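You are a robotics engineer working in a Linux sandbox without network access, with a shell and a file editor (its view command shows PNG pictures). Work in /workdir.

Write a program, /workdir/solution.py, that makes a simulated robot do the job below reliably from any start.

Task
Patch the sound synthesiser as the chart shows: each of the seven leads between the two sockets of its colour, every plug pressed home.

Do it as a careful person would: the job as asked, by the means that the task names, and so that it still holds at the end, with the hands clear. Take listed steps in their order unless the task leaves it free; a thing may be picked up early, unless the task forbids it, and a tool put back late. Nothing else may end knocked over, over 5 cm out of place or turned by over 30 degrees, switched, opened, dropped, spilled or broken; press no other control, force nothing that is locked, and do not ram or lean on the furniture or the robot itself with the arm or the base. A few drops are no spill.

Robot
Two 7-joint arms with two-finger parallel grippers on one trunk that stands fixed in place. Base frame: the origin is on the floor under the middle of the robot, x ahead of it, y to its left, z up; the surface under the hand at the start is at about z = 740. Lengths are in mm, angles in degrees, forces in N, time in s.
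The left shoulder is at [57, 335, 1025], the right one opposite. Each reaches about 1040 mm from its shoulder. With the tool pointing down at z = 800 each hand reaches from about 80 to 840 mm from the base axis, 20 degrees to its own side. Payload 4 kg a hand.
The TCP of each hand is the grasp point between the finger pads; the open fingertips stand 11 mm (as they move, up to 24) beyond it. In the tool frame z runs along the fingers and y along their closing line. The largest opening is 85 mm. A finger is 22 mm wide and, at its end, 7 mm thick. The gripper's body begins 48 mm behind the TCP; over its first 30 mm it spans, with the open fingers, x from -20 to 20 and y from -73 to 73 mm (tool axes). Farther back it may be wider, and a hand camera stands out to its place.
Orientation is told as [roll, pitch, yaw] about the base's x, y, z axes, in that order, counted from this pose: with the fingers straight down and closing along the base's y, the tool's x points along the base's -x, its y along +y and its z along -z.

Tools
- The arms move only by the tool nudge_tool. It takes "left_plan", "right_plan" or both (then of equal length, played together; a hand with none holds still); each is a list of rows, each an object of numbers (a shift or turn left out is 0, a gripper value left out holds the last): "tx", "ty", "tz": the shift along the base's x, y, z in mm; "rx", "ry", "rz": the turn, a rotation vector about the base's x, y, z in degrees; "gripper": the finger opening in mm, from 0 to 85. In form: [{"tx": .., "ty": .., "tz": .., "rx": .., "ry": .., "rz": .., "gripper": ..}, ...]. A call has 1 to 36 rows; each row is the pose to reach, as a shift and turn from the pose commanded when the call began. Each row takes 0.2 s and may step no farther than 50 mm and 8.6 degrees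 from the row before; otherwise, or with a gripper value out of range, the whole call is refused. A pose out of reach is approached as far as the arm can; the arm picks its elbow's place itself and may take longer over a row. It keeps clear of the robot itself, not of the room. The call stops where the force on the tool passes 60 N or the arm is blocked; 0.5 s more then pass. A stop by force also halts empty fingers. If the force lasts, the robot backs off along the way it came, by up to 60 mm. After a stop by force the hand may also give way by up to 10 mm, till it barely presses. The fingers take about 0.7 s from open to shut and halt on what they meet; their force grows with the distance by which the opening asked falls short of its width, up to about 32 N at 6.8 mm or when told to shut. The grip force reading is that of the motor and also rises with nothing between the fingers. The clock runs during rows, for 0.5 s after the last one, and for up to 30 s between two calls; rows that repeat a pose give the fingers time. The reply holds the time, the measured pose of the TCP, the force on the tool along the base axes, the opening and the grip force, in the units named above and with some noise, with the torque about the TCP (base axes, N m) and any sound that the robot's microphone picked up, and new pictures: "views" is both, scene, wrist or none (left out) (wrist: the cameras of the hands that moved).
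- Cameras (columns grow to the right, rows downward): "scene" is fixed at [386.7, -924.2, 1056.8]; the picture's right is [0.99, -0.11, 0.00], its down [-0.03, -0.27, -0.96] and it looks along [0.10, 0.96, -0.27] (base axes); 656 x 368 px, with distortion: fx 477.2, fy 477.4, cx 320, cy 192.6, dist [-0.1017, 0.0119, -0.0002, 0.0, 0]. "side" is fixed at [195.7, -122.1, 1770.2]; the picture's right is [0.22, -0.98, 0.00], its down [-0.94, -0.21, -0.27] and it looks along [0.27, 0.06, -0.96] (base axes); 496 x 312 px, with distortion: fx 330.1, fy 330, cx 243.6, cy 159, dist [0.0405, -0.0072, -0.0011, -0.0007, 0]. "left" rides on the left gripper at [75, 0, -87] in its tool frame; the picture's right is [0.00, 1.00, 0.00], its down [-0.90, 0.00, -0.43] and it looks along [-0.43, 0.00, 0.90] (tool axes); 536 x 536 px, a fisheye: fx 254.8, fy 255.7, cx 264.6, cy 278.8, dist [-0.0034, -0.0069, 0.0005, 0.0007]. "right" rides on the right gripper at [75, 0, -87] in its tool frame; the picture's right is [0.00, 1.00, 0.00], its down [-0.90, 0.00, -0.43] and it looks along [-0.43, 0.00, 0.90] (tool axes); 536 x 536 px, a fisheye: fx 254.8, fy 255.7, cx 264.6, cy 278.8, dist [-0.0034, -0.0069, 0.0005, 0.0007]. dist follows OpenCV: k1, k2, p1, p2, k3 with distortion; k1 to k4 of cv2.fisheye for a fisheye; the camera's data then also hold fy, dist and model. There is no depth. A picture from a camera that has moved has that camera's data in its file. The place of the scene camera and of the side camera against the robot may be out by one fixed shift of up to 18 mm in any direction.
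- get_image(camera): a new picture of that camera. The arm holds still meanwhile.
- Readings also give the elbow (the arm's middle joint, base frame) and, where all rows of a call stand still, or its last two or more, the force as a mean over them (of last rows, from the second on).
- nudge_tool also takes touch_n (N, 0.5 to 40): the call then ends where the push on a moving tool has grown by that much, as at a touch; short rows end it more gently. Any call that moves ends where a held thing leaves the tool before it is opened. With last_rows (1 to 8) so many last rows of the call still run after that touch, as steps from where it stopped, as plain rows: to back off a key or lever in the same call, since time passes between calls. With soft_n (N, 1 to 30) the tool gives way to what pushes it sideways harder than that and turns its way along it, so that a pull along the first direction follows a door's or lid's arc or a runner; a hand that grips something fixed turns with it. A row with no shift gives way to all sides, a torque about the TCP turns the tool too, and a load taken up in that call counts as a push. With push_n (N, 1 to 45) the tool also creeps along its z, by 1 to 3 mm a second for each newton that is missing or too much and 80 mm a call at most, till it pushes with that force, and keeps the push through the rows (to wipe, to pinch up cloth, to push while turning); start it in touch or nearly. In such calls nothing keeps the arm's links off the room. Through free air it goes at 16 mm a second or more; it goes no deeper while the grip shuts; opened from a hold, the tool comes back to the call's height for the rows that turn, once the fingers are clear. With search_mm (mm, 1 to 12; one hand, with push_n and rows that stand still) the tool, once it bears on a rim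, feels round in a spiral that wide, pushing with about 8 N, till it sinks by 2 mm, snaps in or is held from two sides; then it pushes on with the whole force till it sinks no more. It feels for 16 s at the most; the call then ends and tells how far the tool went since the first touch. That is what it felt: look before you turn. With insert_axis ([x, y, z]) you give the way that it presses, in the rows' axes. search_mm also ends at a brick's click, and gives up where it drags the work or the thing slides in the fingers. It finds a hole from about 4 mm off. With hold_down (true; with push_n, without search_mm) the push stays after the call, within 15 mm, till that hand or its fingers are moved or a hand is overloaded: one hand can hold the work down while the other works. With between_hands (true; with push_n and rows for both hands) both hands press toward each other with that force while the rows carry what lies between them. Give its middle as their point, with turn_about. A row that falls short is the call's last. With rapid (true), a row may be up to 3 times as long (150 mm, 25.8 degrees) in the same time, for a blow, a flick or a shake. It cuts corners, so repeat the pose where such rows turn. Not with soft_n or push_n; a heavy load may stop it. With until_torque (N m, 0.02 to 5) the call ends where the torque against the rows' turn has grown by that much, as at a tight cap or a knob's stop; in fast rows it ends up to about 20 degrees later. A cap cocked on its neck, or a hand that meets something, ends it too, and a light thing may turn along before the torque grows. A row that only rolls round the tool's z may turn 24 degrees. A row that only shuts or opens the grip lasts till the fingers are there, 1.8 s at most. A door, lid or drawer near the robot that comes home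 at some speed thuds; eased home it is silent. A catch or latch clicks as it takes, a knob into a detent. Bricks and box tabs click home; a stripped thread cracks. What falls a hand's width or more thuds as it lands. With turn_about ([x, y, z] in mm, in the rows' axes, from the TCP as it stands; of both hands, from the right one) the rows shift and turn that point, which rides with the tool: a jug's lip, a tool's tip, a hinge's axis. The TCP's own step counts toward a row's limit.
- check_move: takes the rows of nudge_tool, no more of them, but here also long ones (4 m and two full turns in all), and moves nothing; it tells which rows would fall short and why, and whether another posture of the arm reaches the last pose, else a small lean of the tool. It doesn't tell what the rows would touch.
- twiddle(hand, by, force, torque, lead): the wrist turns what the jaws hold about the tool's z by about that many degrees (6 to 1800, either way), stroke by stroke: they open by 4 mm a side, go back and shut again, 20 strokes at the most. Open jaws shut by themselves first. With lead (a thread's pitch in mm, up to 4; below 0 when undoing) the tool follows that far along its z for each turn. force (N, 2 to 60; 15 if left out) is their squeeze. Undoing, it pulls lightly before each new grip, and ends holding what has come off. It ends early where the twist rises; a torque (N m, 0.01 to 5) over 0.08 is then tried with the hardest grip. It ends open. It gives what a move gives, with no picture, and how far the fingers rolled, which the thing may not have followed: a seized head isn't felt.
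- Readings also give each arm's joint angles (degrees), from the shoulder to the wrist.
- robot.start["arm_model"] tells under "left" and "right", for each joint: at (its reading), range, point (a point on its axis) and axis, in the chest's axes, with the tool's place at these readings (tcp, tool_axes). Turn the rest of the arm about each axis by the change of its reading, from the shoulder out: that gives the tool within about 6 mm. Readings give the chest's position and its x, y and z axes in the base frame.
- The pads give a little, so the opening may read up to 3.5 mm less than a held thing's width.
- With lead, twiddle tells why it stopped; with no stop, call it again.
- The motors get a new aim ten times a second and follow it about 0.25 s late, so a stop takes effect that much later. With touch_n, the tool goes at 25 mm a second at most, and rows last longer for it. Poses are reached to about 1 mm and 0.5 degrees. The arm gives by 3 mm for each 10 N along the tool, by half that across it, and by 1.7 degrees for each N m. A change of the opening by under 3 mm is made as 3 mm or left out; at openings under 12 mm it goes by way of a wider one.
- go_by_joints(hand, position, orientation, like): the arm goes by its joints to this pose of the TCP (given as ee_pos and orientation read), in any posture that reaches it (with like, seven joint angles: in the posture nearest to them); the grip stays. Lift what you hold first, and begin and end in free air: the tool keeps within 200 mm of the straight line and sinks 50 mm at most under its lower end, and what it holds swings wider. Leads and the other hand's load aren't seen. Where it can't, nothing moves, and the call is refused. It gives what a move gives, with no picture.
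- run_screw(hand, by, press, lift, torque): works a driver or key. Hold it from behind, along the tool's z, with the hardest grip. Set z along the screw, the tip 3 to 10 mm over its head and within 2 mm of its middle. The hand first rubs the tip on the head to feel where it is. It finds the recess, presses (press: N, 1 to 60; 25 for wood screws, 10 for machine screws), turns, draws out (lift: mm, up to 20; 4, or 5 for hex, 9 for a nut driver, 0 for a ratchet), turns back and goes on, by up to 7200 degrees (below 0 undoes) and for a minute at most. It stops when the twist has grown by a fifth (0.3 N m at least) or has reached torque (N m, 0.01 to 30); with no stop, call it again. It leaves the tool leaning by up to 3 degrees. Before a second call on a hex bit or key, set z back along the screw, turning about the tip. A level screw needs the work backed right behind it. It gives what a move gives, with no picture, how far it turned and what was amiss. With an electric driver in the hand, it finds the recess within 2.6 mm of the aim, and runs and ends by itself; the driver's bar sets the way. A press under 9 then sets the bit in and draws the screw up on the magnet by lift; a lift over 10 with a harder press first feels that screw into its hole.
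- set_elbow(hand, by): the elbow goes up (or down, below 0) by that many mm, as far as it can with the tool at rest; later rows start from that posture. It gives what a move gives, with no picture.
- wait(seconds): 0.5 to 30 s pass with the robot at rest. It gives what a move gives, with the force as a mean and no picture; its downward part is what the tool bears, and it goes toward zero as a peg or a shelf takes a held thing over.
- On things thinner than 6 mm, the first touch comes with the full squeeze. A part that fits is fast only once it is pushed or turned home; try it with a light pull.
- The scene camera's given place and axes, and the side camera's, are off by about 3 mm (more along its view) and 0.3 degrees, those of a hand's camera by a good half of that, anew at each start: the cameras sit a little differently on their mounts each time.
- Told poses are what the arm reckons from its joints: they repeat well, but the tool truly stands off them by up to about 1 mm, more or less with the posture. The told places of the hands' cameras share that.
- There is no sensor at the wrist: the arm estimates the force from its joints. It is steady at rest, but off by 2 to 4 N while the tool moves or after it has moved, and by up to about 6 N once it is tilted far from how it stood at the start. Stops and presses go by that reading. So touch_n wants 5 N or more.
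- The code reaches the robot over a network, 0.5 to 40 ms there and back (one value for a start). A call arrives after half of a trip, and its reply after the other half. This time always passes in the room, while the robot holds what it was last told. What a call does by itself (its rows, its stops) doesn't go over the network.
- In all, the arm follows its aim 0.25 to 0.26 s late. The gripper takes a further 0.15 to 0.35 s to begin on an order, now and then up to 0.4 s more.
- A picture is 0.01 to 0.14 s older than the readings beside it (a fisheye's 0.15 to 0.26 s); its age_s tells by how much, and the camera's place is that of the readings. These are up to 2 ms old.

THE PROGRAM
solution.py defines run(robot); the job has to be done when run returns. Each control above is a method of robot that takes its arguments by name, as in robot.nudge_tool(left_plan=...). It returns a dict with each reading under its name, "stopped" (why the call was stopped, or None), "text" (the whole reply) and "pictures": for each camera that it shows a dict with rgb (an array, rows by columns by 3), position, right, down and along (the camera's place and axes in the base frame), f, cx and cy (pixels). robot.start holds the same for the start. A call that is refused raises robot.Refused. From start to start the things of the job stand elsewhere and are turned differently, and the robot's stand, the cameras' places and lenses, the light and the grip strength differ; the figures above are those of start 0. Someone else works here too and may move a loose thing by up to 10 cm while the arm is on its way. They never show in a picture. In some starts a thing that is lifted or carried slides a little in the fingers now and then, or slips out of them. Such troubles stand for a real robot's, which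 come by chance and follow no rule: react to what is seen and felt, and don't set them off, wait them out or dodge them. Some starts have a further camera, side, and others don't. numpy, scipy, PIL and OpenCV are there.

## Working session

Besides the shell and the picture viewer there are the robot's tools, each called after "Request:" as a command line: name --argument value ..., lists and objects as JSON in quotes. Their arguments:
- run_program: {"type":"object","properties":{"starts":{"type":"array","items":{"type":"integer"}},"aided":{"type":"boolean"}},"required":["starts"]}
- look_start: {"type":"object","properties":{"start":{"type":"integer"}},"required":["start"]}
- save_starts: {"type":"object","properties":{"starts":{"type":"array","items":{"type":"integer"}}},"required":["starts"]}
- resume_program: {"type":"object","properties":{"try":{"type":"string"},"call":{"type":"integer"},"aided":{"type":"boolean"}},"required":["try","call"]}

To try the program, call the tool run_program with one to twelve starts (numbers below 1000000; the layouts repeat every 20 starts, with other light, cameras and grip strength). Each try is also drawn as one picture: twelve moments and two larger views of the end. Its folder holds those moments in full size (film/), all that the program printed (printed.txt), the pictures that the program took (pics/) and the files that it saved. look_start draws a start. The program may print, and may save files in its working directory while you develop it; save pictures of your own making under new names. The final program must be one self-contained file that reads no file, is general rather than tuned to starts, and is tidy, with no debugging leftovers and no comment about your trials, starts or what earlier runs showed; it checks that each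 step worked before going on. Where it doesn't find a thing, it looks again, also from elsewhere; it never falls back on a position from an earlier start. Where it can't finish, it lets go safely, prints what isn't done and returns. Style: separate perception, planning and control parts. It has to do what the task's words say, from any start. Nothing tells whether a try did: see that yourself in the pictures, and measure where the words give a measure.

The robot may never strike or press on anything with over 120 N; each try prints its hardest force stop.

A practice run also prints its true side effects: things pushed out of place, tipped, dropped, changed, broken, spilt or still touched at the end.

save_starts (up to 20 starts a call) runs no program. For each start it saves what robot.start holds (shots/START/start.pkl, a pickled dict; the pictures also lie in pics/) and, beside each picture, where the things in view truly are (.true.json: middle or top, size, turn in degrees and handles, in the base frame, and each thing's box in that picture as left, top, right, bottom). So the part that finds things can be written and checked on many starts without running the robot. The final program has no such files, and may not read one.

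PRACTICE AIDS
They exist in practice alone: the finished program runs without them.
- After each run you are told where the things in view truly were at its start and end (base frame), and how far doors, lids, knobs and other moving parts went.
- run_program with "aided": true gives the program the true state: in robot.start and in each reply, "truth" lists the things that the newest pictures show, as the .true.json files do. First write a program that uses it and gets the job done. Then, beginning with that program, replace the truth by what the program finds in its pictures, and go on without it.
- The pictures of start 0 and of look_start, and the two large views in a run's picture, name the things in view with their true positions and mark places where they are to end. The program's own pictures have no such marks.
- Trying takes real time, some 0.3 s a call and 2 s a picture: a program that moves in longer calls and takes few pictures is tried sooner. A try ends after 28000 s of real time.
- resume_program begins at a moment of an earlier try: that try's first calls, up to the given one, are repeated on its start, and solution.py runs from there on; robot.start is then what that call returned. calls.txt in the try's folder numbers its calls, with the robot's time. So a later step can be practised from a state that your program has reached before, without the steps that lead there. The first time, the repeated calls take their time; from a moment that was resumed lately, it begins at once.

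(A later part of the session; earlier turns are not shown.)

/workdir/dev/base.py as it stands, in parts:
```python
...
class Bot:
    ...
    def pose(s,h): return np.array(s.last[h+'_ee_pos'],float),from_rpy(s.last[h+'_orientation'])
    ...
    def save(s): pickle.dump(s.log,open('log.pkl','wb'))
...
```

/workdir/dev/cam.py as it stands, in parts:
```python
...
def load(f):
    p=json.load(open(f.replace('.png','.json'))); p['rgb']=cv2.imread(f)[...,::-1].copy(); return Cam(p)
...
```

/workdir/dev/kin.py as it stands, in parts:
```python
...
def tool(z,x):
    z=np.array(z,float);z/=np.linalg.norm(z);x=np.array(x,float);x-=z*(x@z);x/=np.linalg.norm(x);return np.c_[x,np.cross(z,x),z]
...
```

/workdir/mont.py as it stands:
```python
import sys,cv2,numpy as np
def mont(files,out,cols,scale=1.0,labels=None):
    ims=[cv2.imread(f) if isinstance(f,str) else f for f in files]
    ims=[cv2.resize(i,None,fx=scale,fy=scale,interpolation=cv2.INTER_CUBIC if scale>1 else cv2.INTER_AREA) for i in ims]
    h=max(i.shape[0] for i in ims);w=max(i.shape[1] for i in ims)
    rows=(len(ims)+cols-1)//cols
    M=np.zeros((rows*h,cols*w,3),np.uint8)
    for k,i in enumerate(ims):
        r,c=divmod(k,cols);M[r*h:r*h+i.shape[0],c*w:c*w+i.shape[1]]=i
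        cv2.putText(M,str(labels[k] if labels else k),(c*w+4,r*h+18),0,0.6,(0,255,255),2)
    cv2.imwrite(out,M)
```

View /workdir/v/a.png

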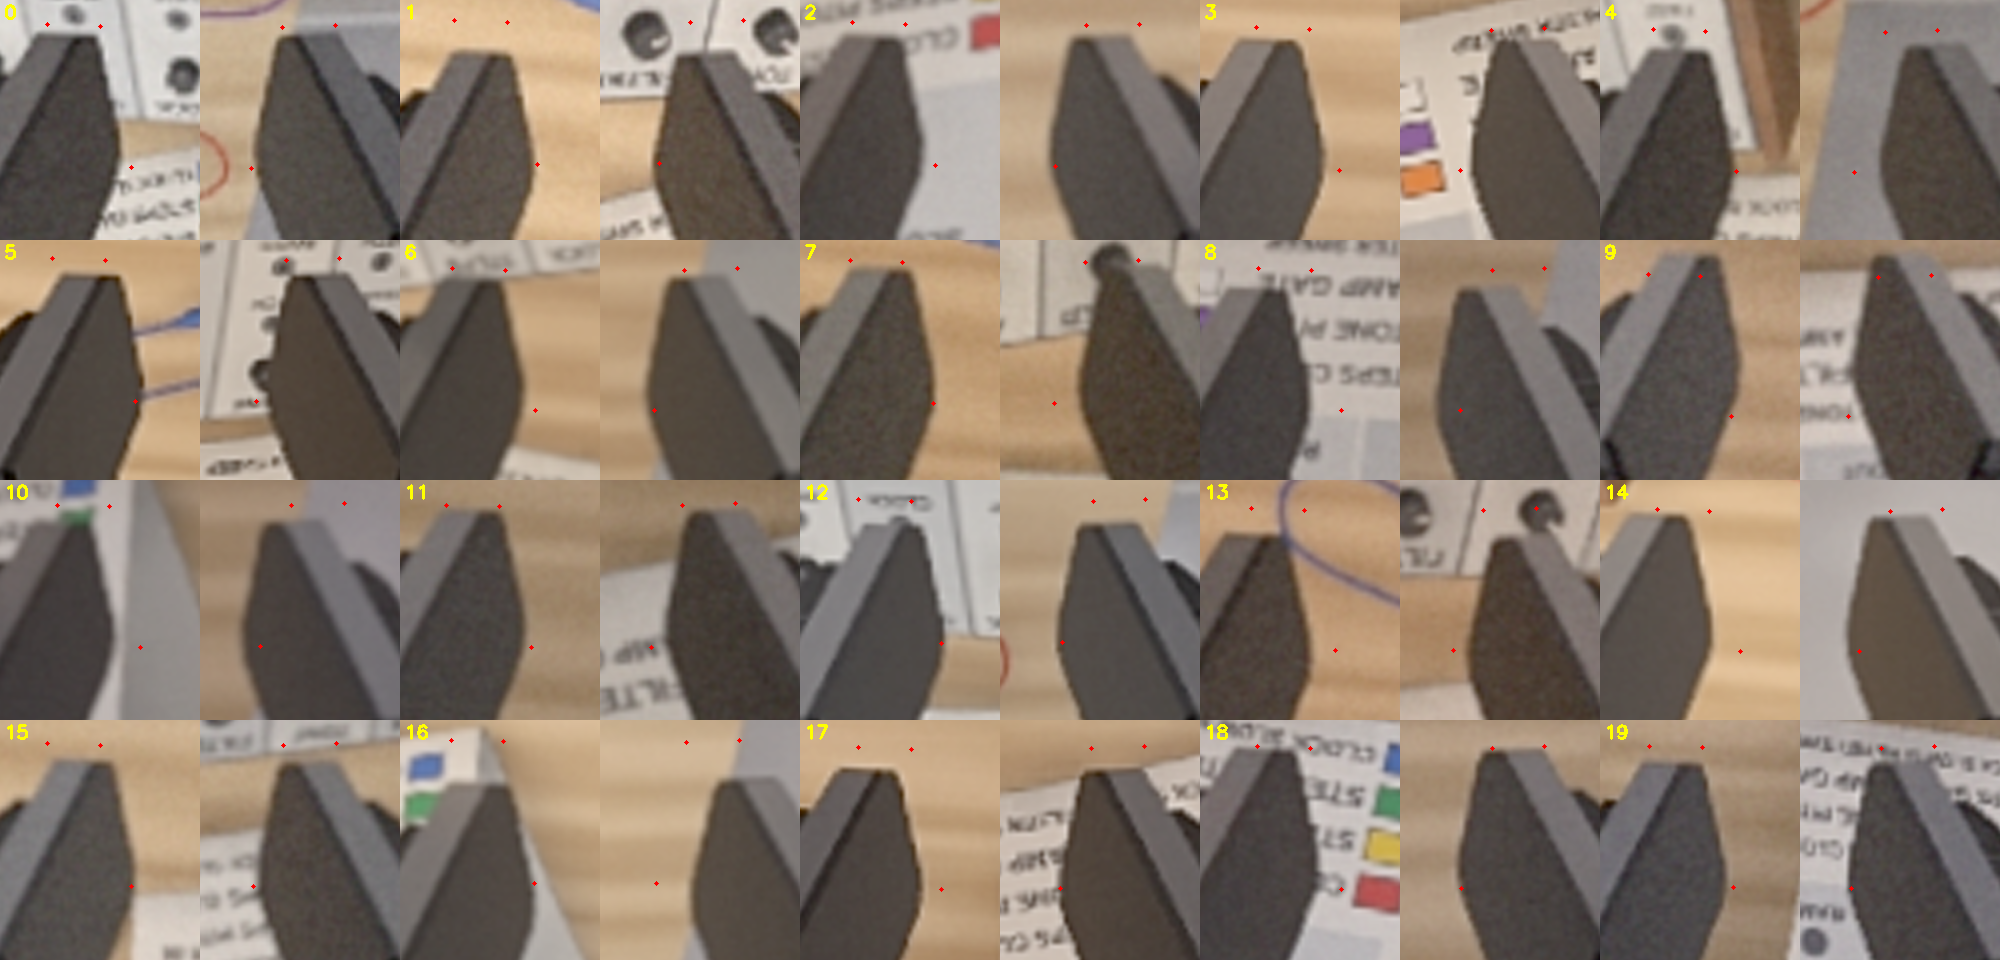

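```bash
mkdir -p /workdir/src; cd /workdir; cat > src/a_head.py <<'E'
"""Patch a desktop synthesiser as its chart shows.

One hand lifts a lead by a plug, the other takes the plug that hangs from it, and each hand
presses its plug into the socket that the chart names. Lengths are in mm, angles in degrees.

Parts: geometry, perception, planning, control, and the job itself.
"""
import itertools
from dataclasses import dataclass, field

import cv2
import numpy as np
from scipy import ndimage, optimize
from scipy.spatial.transform import Rotation

# ======================================================================================
# Geometry
# ======================================================================================

X, Y, Z = np.eye(3)
TOOL_DOWN = np.diag([-1.0, 1.0, -1.0])
HANDS = ("left", "right")
SIDE = {"left": 1.0, "right": -1.0}
OTHER = {"left": "right", "right": "left"}

TABLE_Z = 740.0
PANEL_HEIGHT = 45.0
COLUMN_PITCH, ROW_PITCH = 54.0, 34.0
SOCKETS = [(c, r) for c, rows in enumerate((2, 3, 3, 3, 3, 1)) for r in range(rows)]
CASE_FRONT, CASE_BACK, CASE_HALF_WIDTH = -62.0, 100.0, 175.0

PIN, BARREL, RELIEF = 14.0, 26.0, 8.0
PIN_RADIUS, BARREL_RADIUS, CORD_RADIUS = 1.75, 5.5, 1.9
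CORD_LENGTH = 300.0

FINGER_TIP, FINGER_HALF_WIDTH = 24.0, 11.0
CAMERA_IN_TOOL = np.array([75.0, 0.0, -87.0])


def unit(v):
    v = np.asarray(v, float)
    return v / np.maximum(np.linalg.norm(v, axis=-1, keepdims=True), 1e-9)


def turn(axis, degrees):
    return Rotation.from_rotvec(unit(axis) * np.radians(degrees)).as_matrix()


def heading(degrees):
    return np.array([np.cos(np.radians(degrees)), np.sin(np.radians(degrees)), 0.0])


def bearing(v):
    return float(np.degrees(np.arctan2(v[1], v[0])))


def wrap(degrees):
    return (degrees + 180.0) % 360.0 - 180.0


def angle_between(a, b):
    return float(np.degrees(np.arccos(np.clip(unit(a) @ unit(b), -1.0, 1.0))))


def attitude(yaw, pitch):
    """Tool axes: pitch below 0 points the fingers along the yaw, with the camera underneath."""
    return turn(Z, yaw) @ turn(Y, pitch) @ TOOL_DOWN


@dataclass
class Pose:
    p: np.ndarray
    R: np.ndarray

    def world(self, local):
        return self.p + np.asarray(local, float) @ self.R.T

    def local(self, world):
        return (np.asarray(world, float) - self.p) @ self.R

    def shifted(self, by):
        return Pose(self.p + np.asarray(by, float), self.R)

    def backed(self, distance):
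        return self.shifted(-distance * self.R[:, 2])

    def blend(self, other, share):
        spin = Rotation.from_matrix(other.R @ self.R.T).as_rotvec()
        return Pose(self.p + share * (other.p - self.p),
                    Rotation.from_rotvec(share * spin).as_matrix() @ self.R)

    def gap(self, other):
        """Distance and angle to another pose."""
        return (float(np.linalg.norm(other.p - self.p)),
                float(np.degrees(Rotation.from_matrix(other.R @ self.R.T).magnitude())))


def placing(local, world, R):
    """The tool pose with axes R that puts a point of the tool on a point of the room."""
    return Pose(np.asarray(world, float) - R @ np.asarray(local, float), R)


def socket_place(socket):
    """A socket (column, row) in the panel's frame: x towards the knobs, y to the left."""
    return np.array([ROW_PITCH * (1 - socket[1]), COLUMN_PITCH * (2.5 - socket[0]), 0.0])


@dataclass
class Plug:
    """A plug by its shoulder (where the pin leaves the barrel) and the way its pin points."""
    shoulder: np.ndarray
    axis: np.ndarray
    score: float = 0.0

    def at(self, behind):
        return self.shoulder - behind * self.axis

    @property
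    def tip(self):
        return self.at(-PIN)

    @property
    def middle(self):
        return self.at(BARREL / 2)

    def seen_from(self, pose):
        return Plug(pose.local(self.shoulder), self.axis @ pose.R, self.score)

    def carried_by(self, pose):
        return Plug(pose.world(self.shoulder), pose.R @ self.axis, self.score)

E
cat > src/b_view.py <<'E'

# ======================================================================================
# Perception: cameras
# ======================================================================================

FIELD_OF_VIEW = 58.0


class View:
    """A picture from a hand's fisheye camera, with the pose of the tool that carried it."""

    def __init__(self, picture, tool, opening, mount=CAMERA_IN_TOOL):
        self.rgb = np.asarray(picture["rgb"], np.float32)
        self.tool, self.opening = tool, opening
        self.position = tool.world(mount)
        u, _, vt = np.linalg.svd(np.array([picture["right"], picture["down"], picture["along"]], float))
        self.axes = u @ vt
        self.focal = np.array([picture["f"], picture.get("fy", picture["f"])], float)
        self.centre = np.array([picture["cx"], picture["cy"]], float)
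        self.dist = np.asarray(picture.get("dist", np.zeros(4)), float)
        self.log = np.log(cv2.GaussianBlur(self.rgb, (0, 0), 0.6) + 6.0)
        self.light = self.log.mean(axis=2)

    def _bend(self, angle):
        k, a = self.dist, angle * angle
        return 1 + a * (k[0] + a * (k[1] + a * (k[2] + a * k[3])))

    def project(self, points):
        q = (np.asarray(points, float) - self.position) @ self.axes.T
        radius = np.maximum(np.hypot(q[..., 0], q[..., 1]), 1e-9)
        angle = np.minimum(np.arctan2(radius, q[..., 2]), 1.5)
        return q[..., :2] * (angle * self._bend(angle) / radius)[..., None] * self.focal + self.centre

    def ray(self, pixels):
        flat = (np.asarray(pixels, float) - self.centre) / self.focal
        bent = np.maximum(np.linalg.norm(flat, axis=-1), 1e-9)
        angle = bent
        for _ in range(5):
            angle = bent / self._bend(angle)
        q = np.concatenate([flat * (np.sin(angle) / bent)[..., None], np.cos(angle)[..., None]], axis=-1)
        return q @ self.axes

    def on_level(self, pixels, z):
        ray = self.ray(pixels)
        return self.position + ray * ((z - self.position[2]) / np.minimum(ray[..., 2], -1e-3))[..., None]

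    def sample(self, image, points):
        return pick(image, self.project(points))

    def in_field(self, points):
        return unit(np.asarray(points, float) - self.position) @ self.axes[2] > np.cos(np.radians(FIELD_OF_VIEW))

    def behind_gripper(self, points):
        """Whether the line of sight to each point runs into the camera's own gripper."""
        eye = self.tool.local(self.position)
        way = self.tool.local(points) - eye
        half = self.opening / 2
        tip = finger_tip(self.opening)
        hidden = np.zeros(way.shape[:-1], bool)
        for x in (19.0, 11.0, 0.0, -11.0):
            share = (x - eye[0]) / np.minimum(way[..., 0], -1e-6)
            y, z = np.abs(eye[1] + share * way[..., 1]), eye[2] + share * way[..., 2]
            pad = (z < tip + 1) & (y > half - 0.5) & (y < half + 10 + 0.12 * (tip - z)) & (x < 12)
            links = (z < tip - 34) & (y > np.interp(z, [-50, tip - 40], [3, half - 1])) \
                & (y < np.interp(z, [-70, tip - 34], [80, half + 30]))
            hidden |= (share < 1) & (pad | links | ((z < -44) & (y < 80)))
        return hidden

    def sees(self, points):
        return self.in_field(points) & ~self.behind_gripper(points)


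def finger_tip(opening):
    """How far the fingertips stand beyond the TCP."""
    return float(np.interp(opening, [0, 12, 25, 40, 55, 70, 85], [24.0, 24.0, 23.5, 22.0, 19.6, 16.0, 11.0]))


def pick(image, pixels):
    """Bilinear samples of an image at pixel positions of any shape."""
    flat = np.asarray(pixels, np.float32).reshape(-1, 2)
    count, width = len(flat), 4096
    padded = np.zeros((-(-count // width) * width, 2), np.float32) if count > width else flat
    if count > width:
        padded[:count] = flat
    grid = padded.reshape(-1, min(width, len(padded)), 2)
    values = cv2.remap(image, grid, None, cv2.INTER_LINEAR, borderMode=cv2.BORDER_REPLICATE)
    return values.reshape((-1,) + image.shape[2:])[:count].reshape(np.shape(pixels)[:-1] + image.shape[2:])


def level_grid(centre, half_x, half_y, step, z):
    """Points of a level rectangle; rows run along x and columns along y."""
    xs = centre[0] + np.arange(-half_x, half_x + step / 2, step)
    ys = centre[1] + np.arange(-half_y, half_y + step / 2, step)
    gx, gy = np.meshgrid(xs, ys, indexing="ij")
    return np.stack([gx, gy, np.full_like(gx, z)], axis=-1)


def climb(score, start, steps, rounds=4, shrink=0.5):
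    """Maximise a score that takes many parameter rows at once, by a shrinking pattern search."""
    best, steps = np.array(start, float), np.array(steps, float)
    if len(best) <= 4:
        pattern = np.array(list(itertools.product((0, -1, 1), repeat=len(best))), float)
    else:
        every = np.array(list(itertools.product((0, -1, 1), repeat=len(best))), float)
        pattern = every[np.abs(every).sum(axis=1) <= 3]
    value = 0.0
    for _ in range(rounds):
        for _ in range(12):
            trials = best + pattern * steps
            values = score(trials)
            winner = int(np.argmax(values))
            best, value = trials[winner], float(values[winner])
            if winner == 0:
                break
        steps = steps * shrink
    return best, value


PAD_OUTLINE = np.array([[10.4, 49.0, -20.0], [10.4, 49.0, 9.6], [10.4, 42.5, 9.6],
                        [-10.4, 42.5, 9.6], [-10.4, 42.5, -12.0]])


def camera_mount(views):
    """Where the camera truly sits on its gripper, from the outline of the wide open fingertips."""
    shares = np.linspace(0.15, 0.85, 9)[:, None]
    points, ahead = [], []
    for a, b in zip(PAD_OUTLINE[:-1], PAD_OUTLINE[1:]):
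        points.append(a + shares * (b - a))
        ahead.append(points[-1] + unit(b - a))
    mirror = np.array([1.0, -1.0, 1.0])
    points, ahead = np.vstack(points), np.vstack(ahead)
    points, ahead = np.vstack([points, points * mirror]), np.vstack([ahead, ahead * mirror])
    outward = np.repeat([-1.0, 1.0], len(points) // 2)[:, None]

    def contrast(offsets):
        total = np.zeros(len(offsets))
        for view in views:
            here = view.project(view.tool.world(points - offsets[:, None]))
            along = unit(view.project(view.tool.world(ahead - offsets[:, None])) - here)
            normal = outward * np.stack([-along[..., 1], along[..., 0]], axis=-1)
            grey = view.rgb.mean(axis=2)
            outside, inside = pick(grey, here + 0.9 * normal), pick(grey, here - 0.9 * normal)
            level = pick(grey, here + 3.0 * normal) + 10.0
            total += np.clip((outside - inside) / np.maximum(level, outside + 10.0), -0.1, 0.6).mean(axis=1)
        return total / len(views) - 0.0004 * (offsets ** 2).sum(axis=1)

    coarse = np.array(list(itertools.product(np.arange(-4.8, 5, 0.8), repeat=3)))
    offset, _ = climb(contrast, coarse[np.argmax(contrast(coarse))], [0.4] * 3)
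    return views[0].tool.local(views[0].position) + offset

E
cat > src/c_panel.py <<'E'

# ======================================================================================
# Perception: the panel
# ======================================================================================

def _panel_marks():
    """Dark points of the panel's print, each with two light points beside it."""
    dark, beside = [], []
    for socket in SOCKETS:
        for degrees in range(0, 360, 30):
            way = heading(degrees)
            dark.append(socket_place(socket) + 4.7 * way)
            beside.append([socket_place(socket) + 7.3 * way] * 2)
    for y in COLUMN_PITCH * np.arange(-2, 3):
        for x in np.arange(-52.0, 60.0, 6.0):
            dark.append([x, y, 0.0])
            beside.append([[x, y - 2.4, 0.0], [x, y + 2.4, 0.0]])
    return np.array(dark), np.array(beside)


PANEL_DARK, PANEL_BESIDE = _panel_marks()


def panel_pose(x, y, z, yaw):
    return Pose(np.array([x, y, z], float), turn(Z, yaw))


def _panel_template(step):
    """The panel's dark print as seen from above, with a margin."""
    grid = level_grid((0.0, 0.0), 66.0, 168.0, 0.5, 0.0)
    dark = np.zeros(grid.shape[:2], np.float32)
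    for socket in SOCKETS:
        dark[np.linalg.norm(grid - socket_place(socket), axis=-1) < 6.0] = 1.0
    for y in COLUMN_PITCH * np.arange(-2, 3):
        dark[(np.abs(grid[..., 1] - y) < 1.0) & (grid[..., 0] > -60.0)] = 1.0
    for column in range(6):
        knob = socket_place((column, 1)) + 64.0 * X
        dark[np.linalg.norm(grid - knob, axis=-1) < 9.0] = 1.0
    dark[(np.abs(grid[..., 1]) > 161.0) | ((grid[..., 0] < -58.5) & (grid[..., 0] > -62.0))] = 1.0
    size = (int(168.0 / step) * 2 + 1, int(66.0 / step) * 2 + 1)
    return _band(-cv2.resize(dark, size, interpolation=cv2.INTER_AREA), step)


def _band(image, step):
    return cv2.GaussianBlur(image, (0, 0), 2.2 / step) - cv2.GaussianBlur(image, (0, 0), 8.0 / step)


def search_panel(view, around, reach, yaws):
    """Likely poses of the panel within reach of a point, the best match first."""
    step = 2.0
    template = _panel_template(step)
    grid = level_grid((0.0, 0.0), reach + 66.0, reach + 168.0, step, 0.0)
    found = []
    for yaw in yaws:
        frame = panel_pose(around[0], around[1], TABLE_Z + PANEL_HEIGHT, yaw)
        points = frame.world(grid)
        seen = cv2.erode(view.sees(points).astype(np.uint8), np.ones((5, 5), np.uint8))
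        image = np.clip(_band(view.sample(view.light, points), step), -0.3, 0.2) * seen
        match = cv2.matchTemplate(image, template, cv2.TM_CCORR)
        energy = cv2.matchTemplate(image ** 2, np.ones_like(template), cv2.TM_CCORR)
        match /= np.sqrt((energy + 0.001 * template.size) * (template ** 2).sum())
        i, j = np.unravel_index(np.argmax(match), match.shape)
        found.append((float(match[i, j]), Pose(frame.world([i * step - reach, j * step - reach, 0.0]), frame.R)))
    return [pose for _, pose in sorted(found, key=lambda item: -item[0])[:3]]


def _print_contrast(view, params, dark, beside):
    """For rows of (x, y, z, yaw): how much darker each printed mark is than what lies beside it."""
    cos, sin = np.cos(np.radians(params[:, 3:])), np.sin(np.radians(params[:, 3:]))

    def light(marks):
        points = np.stack([params[:, :1] + cos * marks[:, 0] - sin * marks[:, 1],
                           params[:, 1:2] + sin * marks[:, 0] + cos * marks[:, 1],
                           params[:, 2:3] + marks[:, 2]], axis=-1)
        return view.sample(view.light, points)

    return np.tanh((0.5 * (light(beside[:, 0]) + light(beside[:, 1])) - light(dark)) / 0.7)


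def fit_panel(view, guess, slack=3.0):
    """The panel's pose as this view has it, and how well its print matches (0 to 1)."""
    points = guess.world(PANEL_DARK)
    sight = points - view.position
    pixels_per_mm = view.focal[0] * np.abs(unit(sight)[:, 2]) / np.linalg.norm(sight, axis=1)
    usable = view.sees(points) & (pixels_per_mm > 0.3)
    if usable.sum() < 40:
        return guess, 0.0
    dark, beside = PANEL_DARK[usable], PANEL_BESIDE[usable]

    def score(params):
        return _print_contrast(view, params, dark, beside).mean(axis=1)

    start = np.r_[guess.p, bearing(guess.R[:, 0])]
    shifts = np.arange(-slack, slack + 0.1, 1.0)
    trials = start + np.array(list(itertools.product(shifts, shifts, (-1.5, 0, 1.5), (-0.7, 0, 0.7))))
    best, _ = climb(score, trials[np.argmax(score(trials))], [0.8, 0.8, 0.6, 0.4], rounds=5, shrink=0.6)
    matched = _print_contrast(view, best[None], dark, beside)[0]
    return panel_pose(*best), float((matched > 0.12).mean())


def find_panel(view, around, reach, yaws):
    fits = [fit_panel(view, guess) for guess in search_panel(view, around, reach, yaws)]
    return max(fits, key=lambda fit: fit[1])

E
cat > dev/off.py <<'E'
import pickle,glob,json,time,sys,os
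sys.path.insert(0,'/workdir')
from mont import mont
for _f in sorted(glob.glob('/workdir/src/*.py')): exec(compile(open(_f).read(),_f,'exec'))
np.set_printoptions(precision=2,suppress=True,linewidth=200)
def tpose(o,h): return Pose(np.array(o[h+'_ee_pos'],float),Rotation.from_euler('xyz',o[h+'_orientation'],degrees=True).as_matrix()@TOOL_DOWN)
def startview(i,h,mount=CAMERA_IN_TOOL):
    s=pickle.load(open(f'/workdir/shots/{i}/start.pkl','rb')); return View(s['pictures'][h],tpose(s,h),s[h+'_width'],mount)
def logviews(run):
    log=pickle.load(open(glob.glob(f'/workdir/runs/{run}*')[0]+'/log.pkl','rb')); last=None; out=[]
    for n,k,o in log:
        if 'left_ee_pos' in o: last=o
        for h,p in o.get('pictures',{}).items():
            if h in HANDS and last: out.append((h,p,tpose(last,h),last[h+'_width'],last))
    return out
def bgr(v,g=1): return np.ascontiguousarray(np.clip((v.rgb/255)**g*255,0,255).astype(np.uint8)[...,::-1])
def dots(im,uv,s=1,col=(0,0,255),r=1):
    for u in np.reshape(uv,(-1,2)): cv2.circle(im,tuple(int(a) for a in np.round(((u+.5)*s-.5)*8)),r*8,col,-1,cv2.LINE_AA,3)
E
cat > t.py <<'E'
exec(open('dev/off.py').read())
M=[];ims=[]
for i in range(20):
    for h in HANDS:
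        v=startview(i,h); t=time.time(); m=camera_mount([v]); t1=time.time()-t; M.append(m-CAMERA_IN_TOOL)
        v=startview(i,h,m); t=time.time()
        P,q=find_panel(v,(520,-50),200,np.arange(-40,41,2.5))
        s=pickle.load(open(f'/workdir/shots/{i}/start.pkl','rb'))
        print(i,h,m-CAMERA_IN_TOOL,v.tool.local(s['pictures'][h]['position'])-CAMERA_IN_TOOL,P.p,round(bearing(P.R[:,0]),1),round(q,2),'%.1f %.1f'%(t1,time.time()-t))
        big=cv2.resize(bgr(v,.6),None,fx=4,fy=4,interpolation=cv2.INTER_CUBIC)
        for sy in (1,-1): dots(big,v.project(v.tool.world(PAD_OUTLINE*[1,sy,1])),4,r=2)
        ims.append(np.hstack([big[305*4:385*4,135*4:200*4],big[305*4:385*4,332*4:397*4]]))
print(np.mean(M,0),np.std(M,0))
mont(ims[:8],'v/a.png',4)
E
python3 t.py
```

```text
0 left [2.75 4.6  1.25] [ 0.1   0.63 -0.2 ] [557.87 -65.7  782.84] -0.8 0.78 0.1 0.9
0 right [1.7  0.15 2.75] [-0.5  -0.42 -0.4 ] [561.47 -68.92 779.22] -0.9 0.99 0.1 1.1
1 left [ 4.  -2.2 -0.1] [-0.1   0.22 -0.6 ] [439.89 -92.73 782.41] -2.1 0.93 0.1 1.0
1 right [ 2.25  3.75 -1.3 ] [ 0.25 -0.42 -0.13] [437.25 -86.49 787.26] -2.2 1.0 0.1 1.0
2 left [ 0.4 -3.8 -0.3] [ 0.85  0.03 -0.33] [607.21 -50.97 786.81] 1.4 0.73 0.1 1.0
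2 right [ 4.  -4.9  0.6] [-0.55 -0.2  -0.73] [602.99 -51.4  782.03] 1.4 0.91 0.1 1.0
3 left [ 4.6 -2.1  0.3] [ 0.7  -0.03 -0.4 ] [ 525.65 -117.62  780.96] 8.2 0.72 0.1 0.9
3 right [ 1.1   1.7  -1.05] [-0.4  0.  -0.4] [ 526.14 -110.56  786.22] 8.3 0.99 0.1 0.9
4 left [ 5.05 -0.35  0.5 ] [ 0.3 -0.8 -0.4] [486.25 -64.61 781.76] 10.5 0.87 0.1 1.0
4 right [-1.4 -0.1  1.9] [ 1.1  0.9 -0.4] [488.65 -62.4  775.26] 10.1 0.97 0.1 1.1
5 left [-3.65 -1.15  1.05] [ 0.   -0.47 -0.4 ] [ 502.11 -108.24  782.01] -3.6 0.78 0.1 1.0
5 right [ 1.75 -3.2   3.25] [-0.05  0.83 -0.23] [ 495.01 -108.41  782.18] -3.8 0.87 0.1 0.9
6 left [ 1.65 -0.7   3.9 ] [-0.5 -0.8 -0.6] [ 589.3  -166.2   776.45] -1.8 0.85 0.1 1.1
6 right [ 2.3  -2.6  -0.85] [ 0.75  0.3  -0.43] [ 583.53 -168.83  791.46] -2.0 1.0 0.1 1.0
7 left [-1.65  2.35  4.9 ] [ 0.65 -0.48 -0.27] [529.94  44.31 777.81] 5.5 0.8 0.1 0.9
7 right [0.35 0.05 3.6 ] [-0.2   0.55 -0.2 ] [531.66  40.85 778.82] 5.6 0.88 0.1 1.0
8 left [2.95 1.15 4.2 ] [-0.55  0.28 -0.47] [515.07  16.51 785.17] -0.8 0.86 0.1 1.0
8 right [ 4.05 -2.3   4.1 ] [ 0.5  -0.39 -0.4 ] [515.24   8.46 780.48] -0.9 0.98 0.1 0.9
9 left [ 4.05 -4.25  2.8 ] [ 0.15 -0.6  -0.33] [ 460.66 -118.69  781.89] 7.7 0.96 0.1 0.9
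9 right [ 4.9   4.7  -0.95] [ 0.5  0.6 -0.6] [ 462.17 -111.02  783.29] 8.0 0.99 0.1 0.9
10 left [ 3.9  -4.65 -4.35] [ 0.75 -0.27 -0.33] [464.74 -66.35 787.13] 0.4 0.86 0.1 0.9
10 right [5.2 4.8 0.6] [-0.2  0.3 -0.2] [462.8  -56.86 782.72] 0.3 0.95 0.1 1.0
11 left [ 3.5 -0.5  1.8] [ 0.1  0.6 -0.4] [522.29 -67.68 781.99] -1.9 0.72 0.1 0.9
11 right [-0.45  0.95  1.25] [-0.1 -0.5 -0.4] [527.88 -63.84 783.21] -1.6 1.0 0.1 1.0
12 left [ 2.95 -4.9   1.05] [-0.55 -0.22 -0.13] [432.11   1.82 783.44] 7.0 0.86 0.1 0.9
12 right [2.   1.8  1.05] [ 0.75 -0.22 -0.23] [430.22   9.79 785.67] 6.8 1.0 0.1 0.8
13 left [-3.25  3.   -2.1 ] [ 0.2  -0.37 -0.4 ] [ 471.13 -103.15  785.22] 1.4 0.78 0.1 0.9
13 right [1.05 2.85 0.8 ] [ 0.   0.3 -0.2] [ 464.17 -104.03  787.63] 1.5 1.0 0.1 0.9
14 left [2.2  1.8  2.95] [ 0.6  -0.75 -0.2 ] [540.53 -92.43 785.23] -4.4 0.9 0.1 0.9
14 right [-0.1   0.1   4.95] [ 0.09  0.99 -0.57] [544.5  -97.13 778.6 ] -4.1 0.99 0.1 1.0
15 left [ 5.4  -4.3   2.55] [ 0.05 -0.6  -0.53] [538.9   10.31 784.17] 1.0 0.76 0.1 0.8
15 right [1.3 0.3 3.1] [ 0.4  0.2 -0.1] [549.47  16.77 779.47] 1.1 0.97 0.1 0.9
16 left [4.05 3.95 1.05] [ 0.5  0.2 -0.5] [518.5  -52.1  783.14] 0.1 0.73 0.1 0.9
16 right [ 4.1  -0.85  3.85] [-0.1 -0.2 -0.2] [518.79 -59.24 780.27] 0.5 0.84 0.1 0.9
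17 left [2.3  2.4  1.45] [ 0.  -0.6 -0.3] [614.75  64.66 783.52] 5.4 0.75 0.1 0.8
17 right [2.9  4.05 2.55] [ 0.1  0.6 -0.5] [615.76  65.12 784.39] 5.3 1.0 0.1 0.9
18 left [ 1.1  -2.8   4.75] [-0.1 -0.6 -0.7] [ 564.99 -118.84  784.79] -3.6 0.78 0.1 0.8
18 right [ 2.5  -3.8   1.85] [ 0.55  0.43 -0.33] [ 566.   -118.51  784.72] -3.7 0.78 0.1 0.9
19 left [ 2.05 -1.75  3.2 ] [ 0.4  -0.42 -0.3 ] [ 536.97 -159.55  781.94] -6.5 0.82 0.1 0.8
19 right [ 1.5  -1.45  4.35] [ 0.1   0.55 -0.3 ] [ 541.01 -156.17  779.13] -6.5 0.85 0.1 0.9
[ 2.13 -0.21  1.68] [2.14 2.89 2.07]
```

View /workdir/v/a.png

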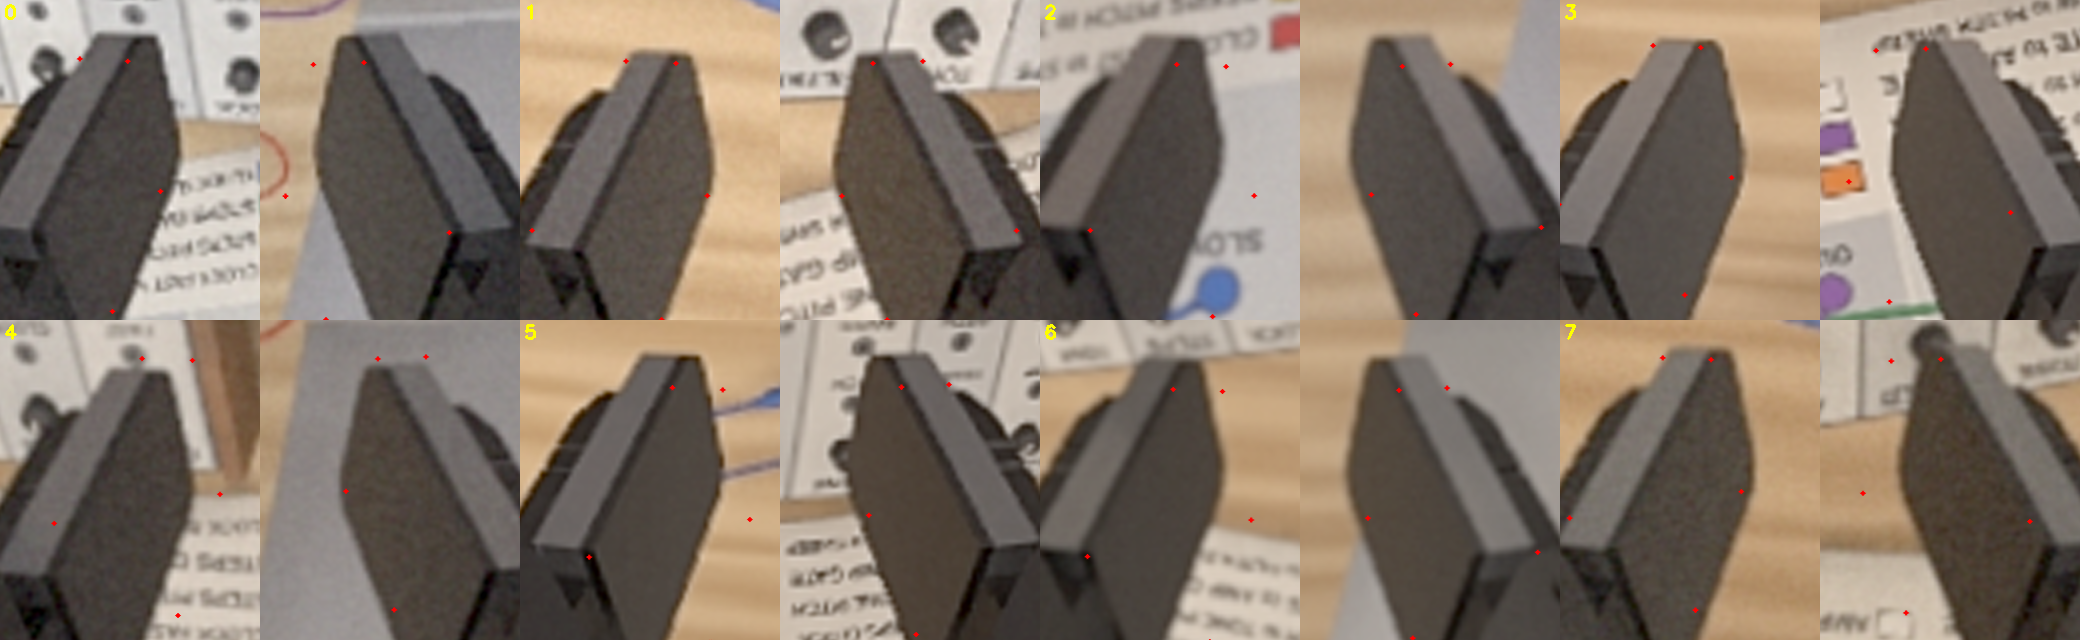

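```bash
cd /workdir; sed -i 's/outward = np.repeat(\[-1.0, 1.0\]/outward = np.repeat([1.0, -1.0]/' src/b_view.py
python3 - <<'E'
import re
s=open('src/b_view.py').read()
s=s.replace("[[10.4, 49.0, -20.0], [10.4, 49.0, 9.6]","[[10.4, 49.0, 1.0], [10.4, 49.0, 9.6]")
open('src/b_view.py','w').write(s)
E
python3 t.py; cat > t2.py <<'E'
exec(open('dev/off.py').read())
for r in ('002','004','005'):
  for h,p,T,w,o in logviews(r): print(r,h,T.local(p['position'])-CAMERA_IN_TOOL,w)
E
python3 t2.py
```

```text
0 left [-0.9   1.25  0.15] [ 0.1   0.63 -0.2 ] [561.61 -69.21 783.62] -0.9 0.78 0.1 0.9
0 right [ 3.15  0.2  -2.3 ] [-0.5  -0.42 -0.4 ] [560.09 -68.83 784.03] -0.9 1.0 0.1 1.0
1 left [ 0.4   1.6  -1.85] [-0.1   0.22 -0.6 ] [443.46 -88.64 784.54] -2.1 0.93 0.1 0.9
1 right [-1.95 -0.    0.45] [ 0.25 -0.42 -0.13] [441.52 -90.27 785.68] -2.2 1.0 0.1 0.9
2 left [-1.2  -1.55  1.  ] [ 0.85  0.03 -0.33] [608.4  -48.39 786.03] 1.4 0.73 0.1 0.8
2 right [-0.05 -1.4  -0.55] [-0.55 -0.2  -0.73] [606.98 -48.05 783.32] 1.5 0.93 0.1 0.8
3 left [ 1.35  1.45 -2.75] [ 0.7  -0.03 -0.4 ] [ 528.96 -114.02  784.01] 8.2 0.72 0.1 0.9
3 right [-2.6  -1.7  -0.45] [-0.4  0.  -0.4] [ 529.85 -113.96  785.63] 8.2 0.99 0.1 0.9
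4 left [ 1.2  3.  -2.3] [ 0.3 -0.8 -0.4] [490.02 -60.93 785.17] 10.5 0.86 0.1 0.9
4 right [-0.45  0.05 -6.95] [ 1.1  0.9 -0.4] [487.59 -62.23 784.28] 10.1 0.97 0.1 0.9
5 left [ 0.6   2.6  -2.35] [ 0.   -0.47 -0.4 ] [ 497.81 -104.57  785.25] -3.7 0.78 0.1 0.9
5 right [-1.1   0.35 -0.3 ] [-0.05  0.83 -0.23] [ 498.08 -104.43  785.  ] -3.8 0.87 0.1 0.9
6 left [ 2.7  -0.65 -4.25] [-0.5 -0.8 -0.6] [ 588.29 -166.19  784.43] -1.8 0.86 0.1 0.9
6 right [-1.5   0.9   3.45] [ 0.75  0.3  -0.43] [ 587.34 -165.32  787.16] -2.0 1.0 0.1 0.8
7 left [ 0.    2.3  -1.05] [ 0.65 -0.48 -0.27] [528.66  43.1  782.58] 5.5 0.81 0.1 0.9
7 right [ 1.    0.05 -3.2 ] [-0.2   0.55 -0.2 ] [531.07  41.05 785.3 ] 5.6 0.88 0.1 0.9
8 left [-0.2 -2.1  4.5] [-0.55  0.28 -0.47] [518.39  13.06 784.57] -0.8 0.86 0.1 0.9
8 right [0.95 1.1  0.75] [ 0.5  -0.39 -0.4 ] [518.42  12.   783.72] -0.9 0.98 0.1 0.9
9 left [-1.15  1.25 -0.6 ] [ 0.15 -0.6  -0.33] [ 465.86 -113.18  785.29] 7.7 0.96 0.1 0.9
9 right [ 0.85  1.3  -3.05] [ 0.5  0.6 -0.6] [ 466.31 -114.29  785.08] 8.0 1.0 0.1 0.9
10 left [-1.35  0.55 -0.9 ] [ 0.75 -0.27 -0.33] [470.   -61.19 783.68] 0.4 0.86 0.1 0.9
10 right [ 0.25 -0.2  -2.  ] [-0.2  0.3 -0.2] [467.7  -61.82 785.27] 0.2 0.95 0.1 0.9
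11 left [-0.15  3.25 -1.1 ] [ 0.1  0.6 -0.4] [526.1  -64.25 784.32] -1.9 0.72 0.1 0.8
11 right [ 2.35  0.8  -0.35] [-0.1 -0.5 -0.4] [525.19 -63.87 784.36] -1.6 1.0 0.1 0.9
12 left [ 0.05 -1.35 -0.2 ] [-0.55 -0.22 -0.13] [435.05   4.85 783.95] 7.0 0.86 0.1 0.9
12 right [-1.1  -1.5   1.55] [ 0.75 -0.22 -0.23] [433.31   6.61 784.91] 6.8 1.0 0.1 0.9
13 left [ 2.6  -0.25 -0.2 ] [ 0.2  -0.37 -0.4 ] [ 465.23 -106.29  783.56] 1.5 0.78 0.1 0.9
13 right [0.7  0.95 2.2 ] [ 0.   0.3 -0.2] [ 464.52 -106.07  786.41] 1.5 1.0 0.1 0.9
14 left [-0.85 -1.45  3.8 ] [ 0.6  -0.75 -0.2 ] [543.61 -95.81 784.23] -4.4 0.9 0.1 0.9
14 right [ 1.6  -0.   -0.45] [ 0.09  0.99 -0.57] [542.82 -97.26 784.14] -4.1 0.99 0.1 0.9
15 left [-1.7   2.1   1.35] [ 0.05 -0.6  -0.53] [546.01  17.1  785.78] 1.1 0.76 0.1 0.9
15 right [ 2.6   0.35 -2.6 ] [ 0.4  0.2 -0.1] [548.48  17.   784.67] 1.2 0.96 0.1 0.9
16 left [ 0.75  0.6  -0.8 ] [ 0.5  0.2 -0.5] [521.68 -55.11 785.43] 0.2 0.73 0.1 0.9
16 right [0.55 2.7  0.35] [-0.1 -0.2 -0.2] [522.56 -55.44 783.23] 0.5 0.84 0.1 0.9
17 left [-0.9  -0.95  0.3 ] [ 0.  -0.6 -0.3] [618.07  60.98 784.35] 5.4 0.75 0.1 0.8
17 right [0.05 0.65 1.8 ] [ 0.1  0.6 -0.5] [618.42  61.61 785.23] 5.4 1.0 0.1 0.9
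18 left [-2.3  1.   2.5] [-0.1 -0.6 -0.7] [ 568.27 -115.14  787.09] -3.6 0.78 0.1 0.9
18 right [-1.2  -0.05  3.3 ] [ 0.55  0.43 -0.33] [ 569.57 -115.12  783.79] -3.7 0.78 0.1 0.9
19 left [-1.1   1.55  0.8 ] [ 0.4  -0.42 -0.3 ] [ 540.03 -156.    784.62] -6.5 0.82 0.1 0.9
19 right [ 2.9 -1.3 -0.6] [ 0.1   0.55 -0.3 ] [ 539.5  -156.12  784.09] -6.5 0.86 0.1 0.9
[ 0.12  0.44 -0.32] [1.48 1.36 2.26]
002 right [-0.4  -0.42 -0.4 ] 85.1
002 right [-0.8  -0.65 -0.3 ] 85.1
002 right [-0.65 -0.48 -0.27] 85.1
002 right [-0.07 -0.69 -0.22] 85.1
002 right [-0.29 -0.47 -0.18] 85.1
002 right [-0.45 -0.5  -0.53] 11.2
002 left [ 0.45 -0.16 -0.88] 85.1
002 left [ 0.15 -0.02 -1.08] 85.1
002 left [ 0.42  0.2  -1.01] 85.1
002 left [ 0.42  0.09 -0.93] 85.1
004 right [ 0.05 -0.7  -0.23] 11.2
004 left [ 0.65  0.43 -0.53] 50.4
004 left [ 0.89  0.23 -0.8 ] 50.4
004 left [ 0.33  0.52 -0.77] 50.4
004 left [ 0.58  0.33 -0.82] 11.2
004 left [ 0.24  0.44 -0.73] 11.2
004 right [ 0.25 -0.86 -0.35] 11.2
005 left [ 0.31  0.63 -0.63] 11.2
005 left [ 0.44  0.65 -0.61] 11.2
005 left [ 0.21  0.41 -0.51] 10.8
005 right [ 0.02 -0.48  0.03] 11.2
```

View /workdir/v/a.png

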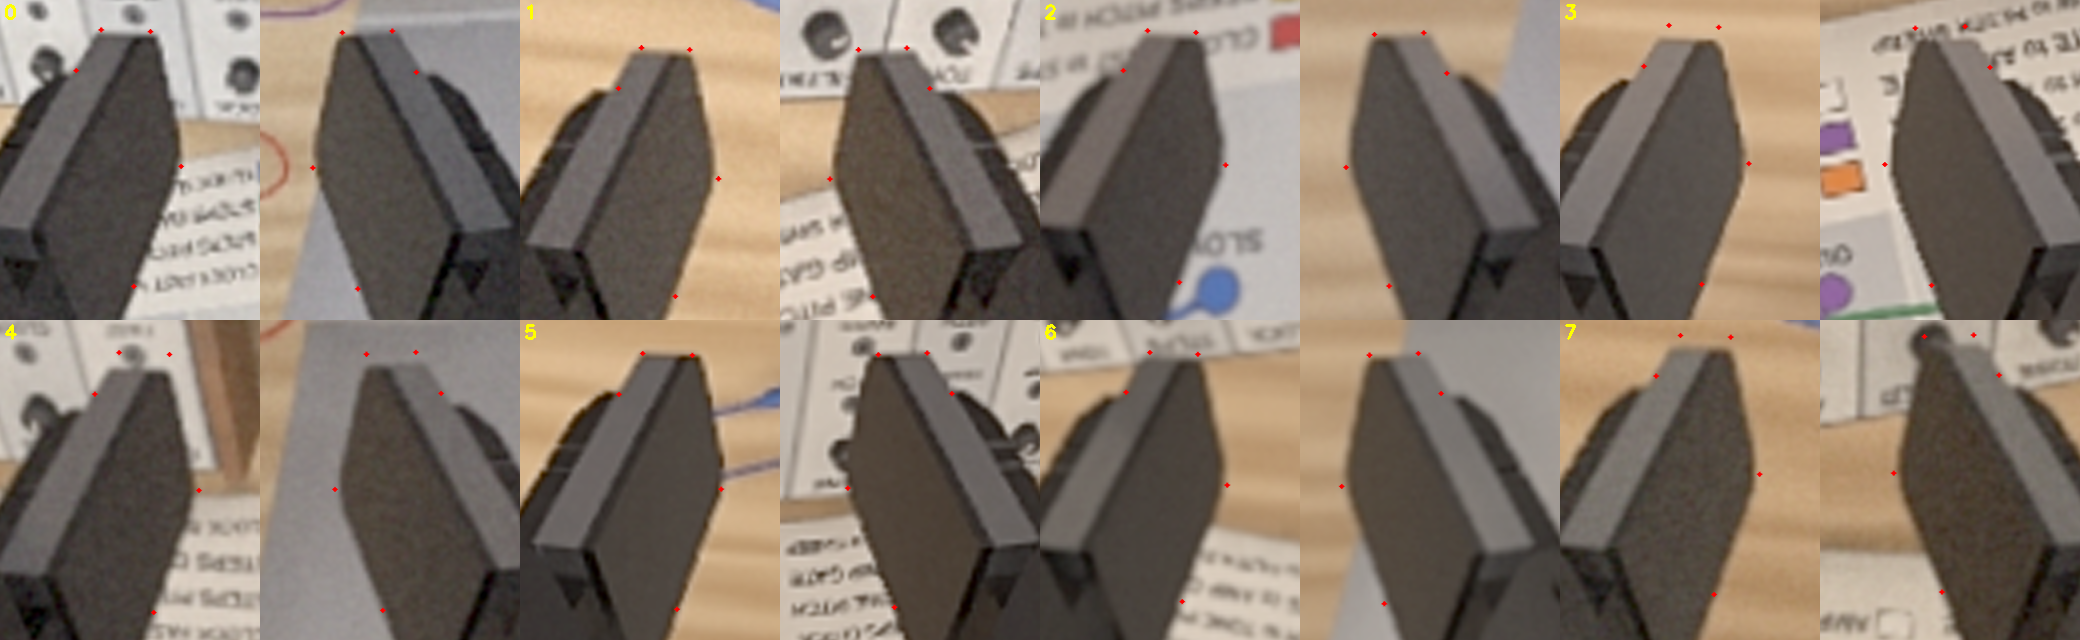

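```bash
cd /workdir; cat > t.py <<'E'
exec(open('dev/off.py').read())
V=[startview(i,h) for i in range(20) for h in HANDS]
# measure edges: per segment signed normal offsets in px, then joint least squares
def outline(s):  # xn, xf, zt, yo, ztf
    return np.array([[s[0],s[3],1.0],[s[0],s[3],s[2]],[s[0],42.5,s[2]],[s[1],42.5,s[4]],[s[1],42.5,-12.]])
def pts(s):
    O=outline(s); sh=np.linspace(.2,.8,7)[:,None]; P=np.vstack([a+sh*(b-a) for a,b in zip(O[:-1],O[1:])]); D=np.vstack([np.tile(unit(b-a),(7,1)) for a,b in zip(O[:-1],O[1:])])
    m=np.array([1,-1,1.]); return np.vstack([P,P*m]),np.vstack([D,D*m])
s=np.array([10.4,-10.4,9.6,49,9.6]); off=np.array([camera_mount([v])-CAMERA_IN_TOOL for v in V])
out=np.repeat([1.,-1.],28)[:,None]
for it in range(4):
    P,D=pts(s); meas=[]
    for v,o in zip(V,off):
        h=v.project(v.tool.world(P-o)); a=unit(v.project(v.tool.world(P+D-o))-h); n=out*np.stack([-a[:,1],a[:,0]],-1)
        t=np.arange(-5,5.01,.1) if it<2 else np.arange(-2,2.01,.1); g=v.rgb.mean(2); q=h[:,None]+t[:,None]*n[:,None]
        d=pick(g,q+.7*n[:,None])-pick(g,q-.7*n[:,None]); d=ndimage.gaussian_filter1d(d,4,axis=1)
        meas.append((h+t[d.argmax(1)][:,None]*n,n))
    def res(x):
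        P,_=pts(x[:5]); O=x[5:].reshape(-1,3)
        return np.r_[np.concatenate([((v.project(v.tool.world(P-o))-m)*n).sum(1) for v,o,(m,n) in zip(V,O,meas)]),O.mean(0)*100]
    r=optimize.least_squares(res,np.r_[s,off.ravel()],loss='cauchy',f_scale=.4); s=r.x[:5]; off=r.x[5:].reshape(-1,3)
    print(s,off.std(0),np.median(np.abs(r.fun)))
print(np.median(r.fun[:-3].reshape(40,2,28),axis=0).round(1))
np.save('dev/off40.npy',off); print(off.T)
E
python3 t.py
```

```text
[  8.98 -10.33  10.86  50.75  10.6 ] [1.47 1.38 2.28] 0.14213105772813073
[  9.03 -10.33  10.8   50.75  10.7 ] [1.47 1.38 2.29] 0.1399184224703357
[  9.01 -10.33  10.81  50.76  10.7 ] [1.47 1.38 2.28] 0.11477506096380749
[  9.01 -10.33  10.82  50.76  10.69] [1.48 1.38 2.29] 0.10962999754450398
[[-0.1 -0.1 -0.1 -0.  -0.   0.   0.  -0.2 -0.2 -0.1  0.   0.3  0.1  0.  -0.1 -0.1 -0.  -0.  -0.  -0.  -0.   0.1  0.  -0.  -0.  -0.  -0.  -0. ]
 [-0.   0.1  0.   0.  -0.  -0.   0.  -0.  -0.1 -0.1  0.   0.2  0.1  0.   0.   0.   0.   0.1  0.   0.   0.1  0.   0.   0.  -0.  -0.  -0.  -0.1]]
[[-0.71  2.81  0.39 -1.62 -0.77  0.58  1.13 -2.3   1.49 -0.37  0.88 -1.69  2.79 -1.07 -0.6   1.54 -0.58  0.47 -1.82  1.46 -1.65 -0.21 -0.1   1.98 -0.47 -1.48  2.49  0.05 -1.28  0.93 -1.88  2.43
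   0.57  0.55 -1.27 -0.52 -2.32 -0.98 -1.41  2.57]
 [ 1.12  0.21  1.51 -0.04 -1.58 -1.42  1.34 -1.71  2.99  0.01  2.61  0.3  -0.67  0.93  2.36  0.04 -2.12  1.13  1.13  1.36  0.48 -0.2   3.23  0.92 -1.37 -1.56 -0.38  1.04 -1.56  0.08  2.15  0.29
   0.54  2.76 -0.93  0.6   0.91 -0.    1.6  -1.37]
 [-0.54 -2.08 -2.14  1.87  2.37 -2.48 -2.54  0.57 -1.23 -6.33 -1.52  0.07 -3.8   4.49 -0.61 -2.43  4.74  1.04 -0.17 -1.94 -0.59 -1.43 -1.39 -0.46  0.05  1.54 -0.33  2.82  4.18 -0.05  1.86 -2.42
  -0.87  0.3   0.69  2.25  2.96  2.83  0.9  -0.2 ]]
```

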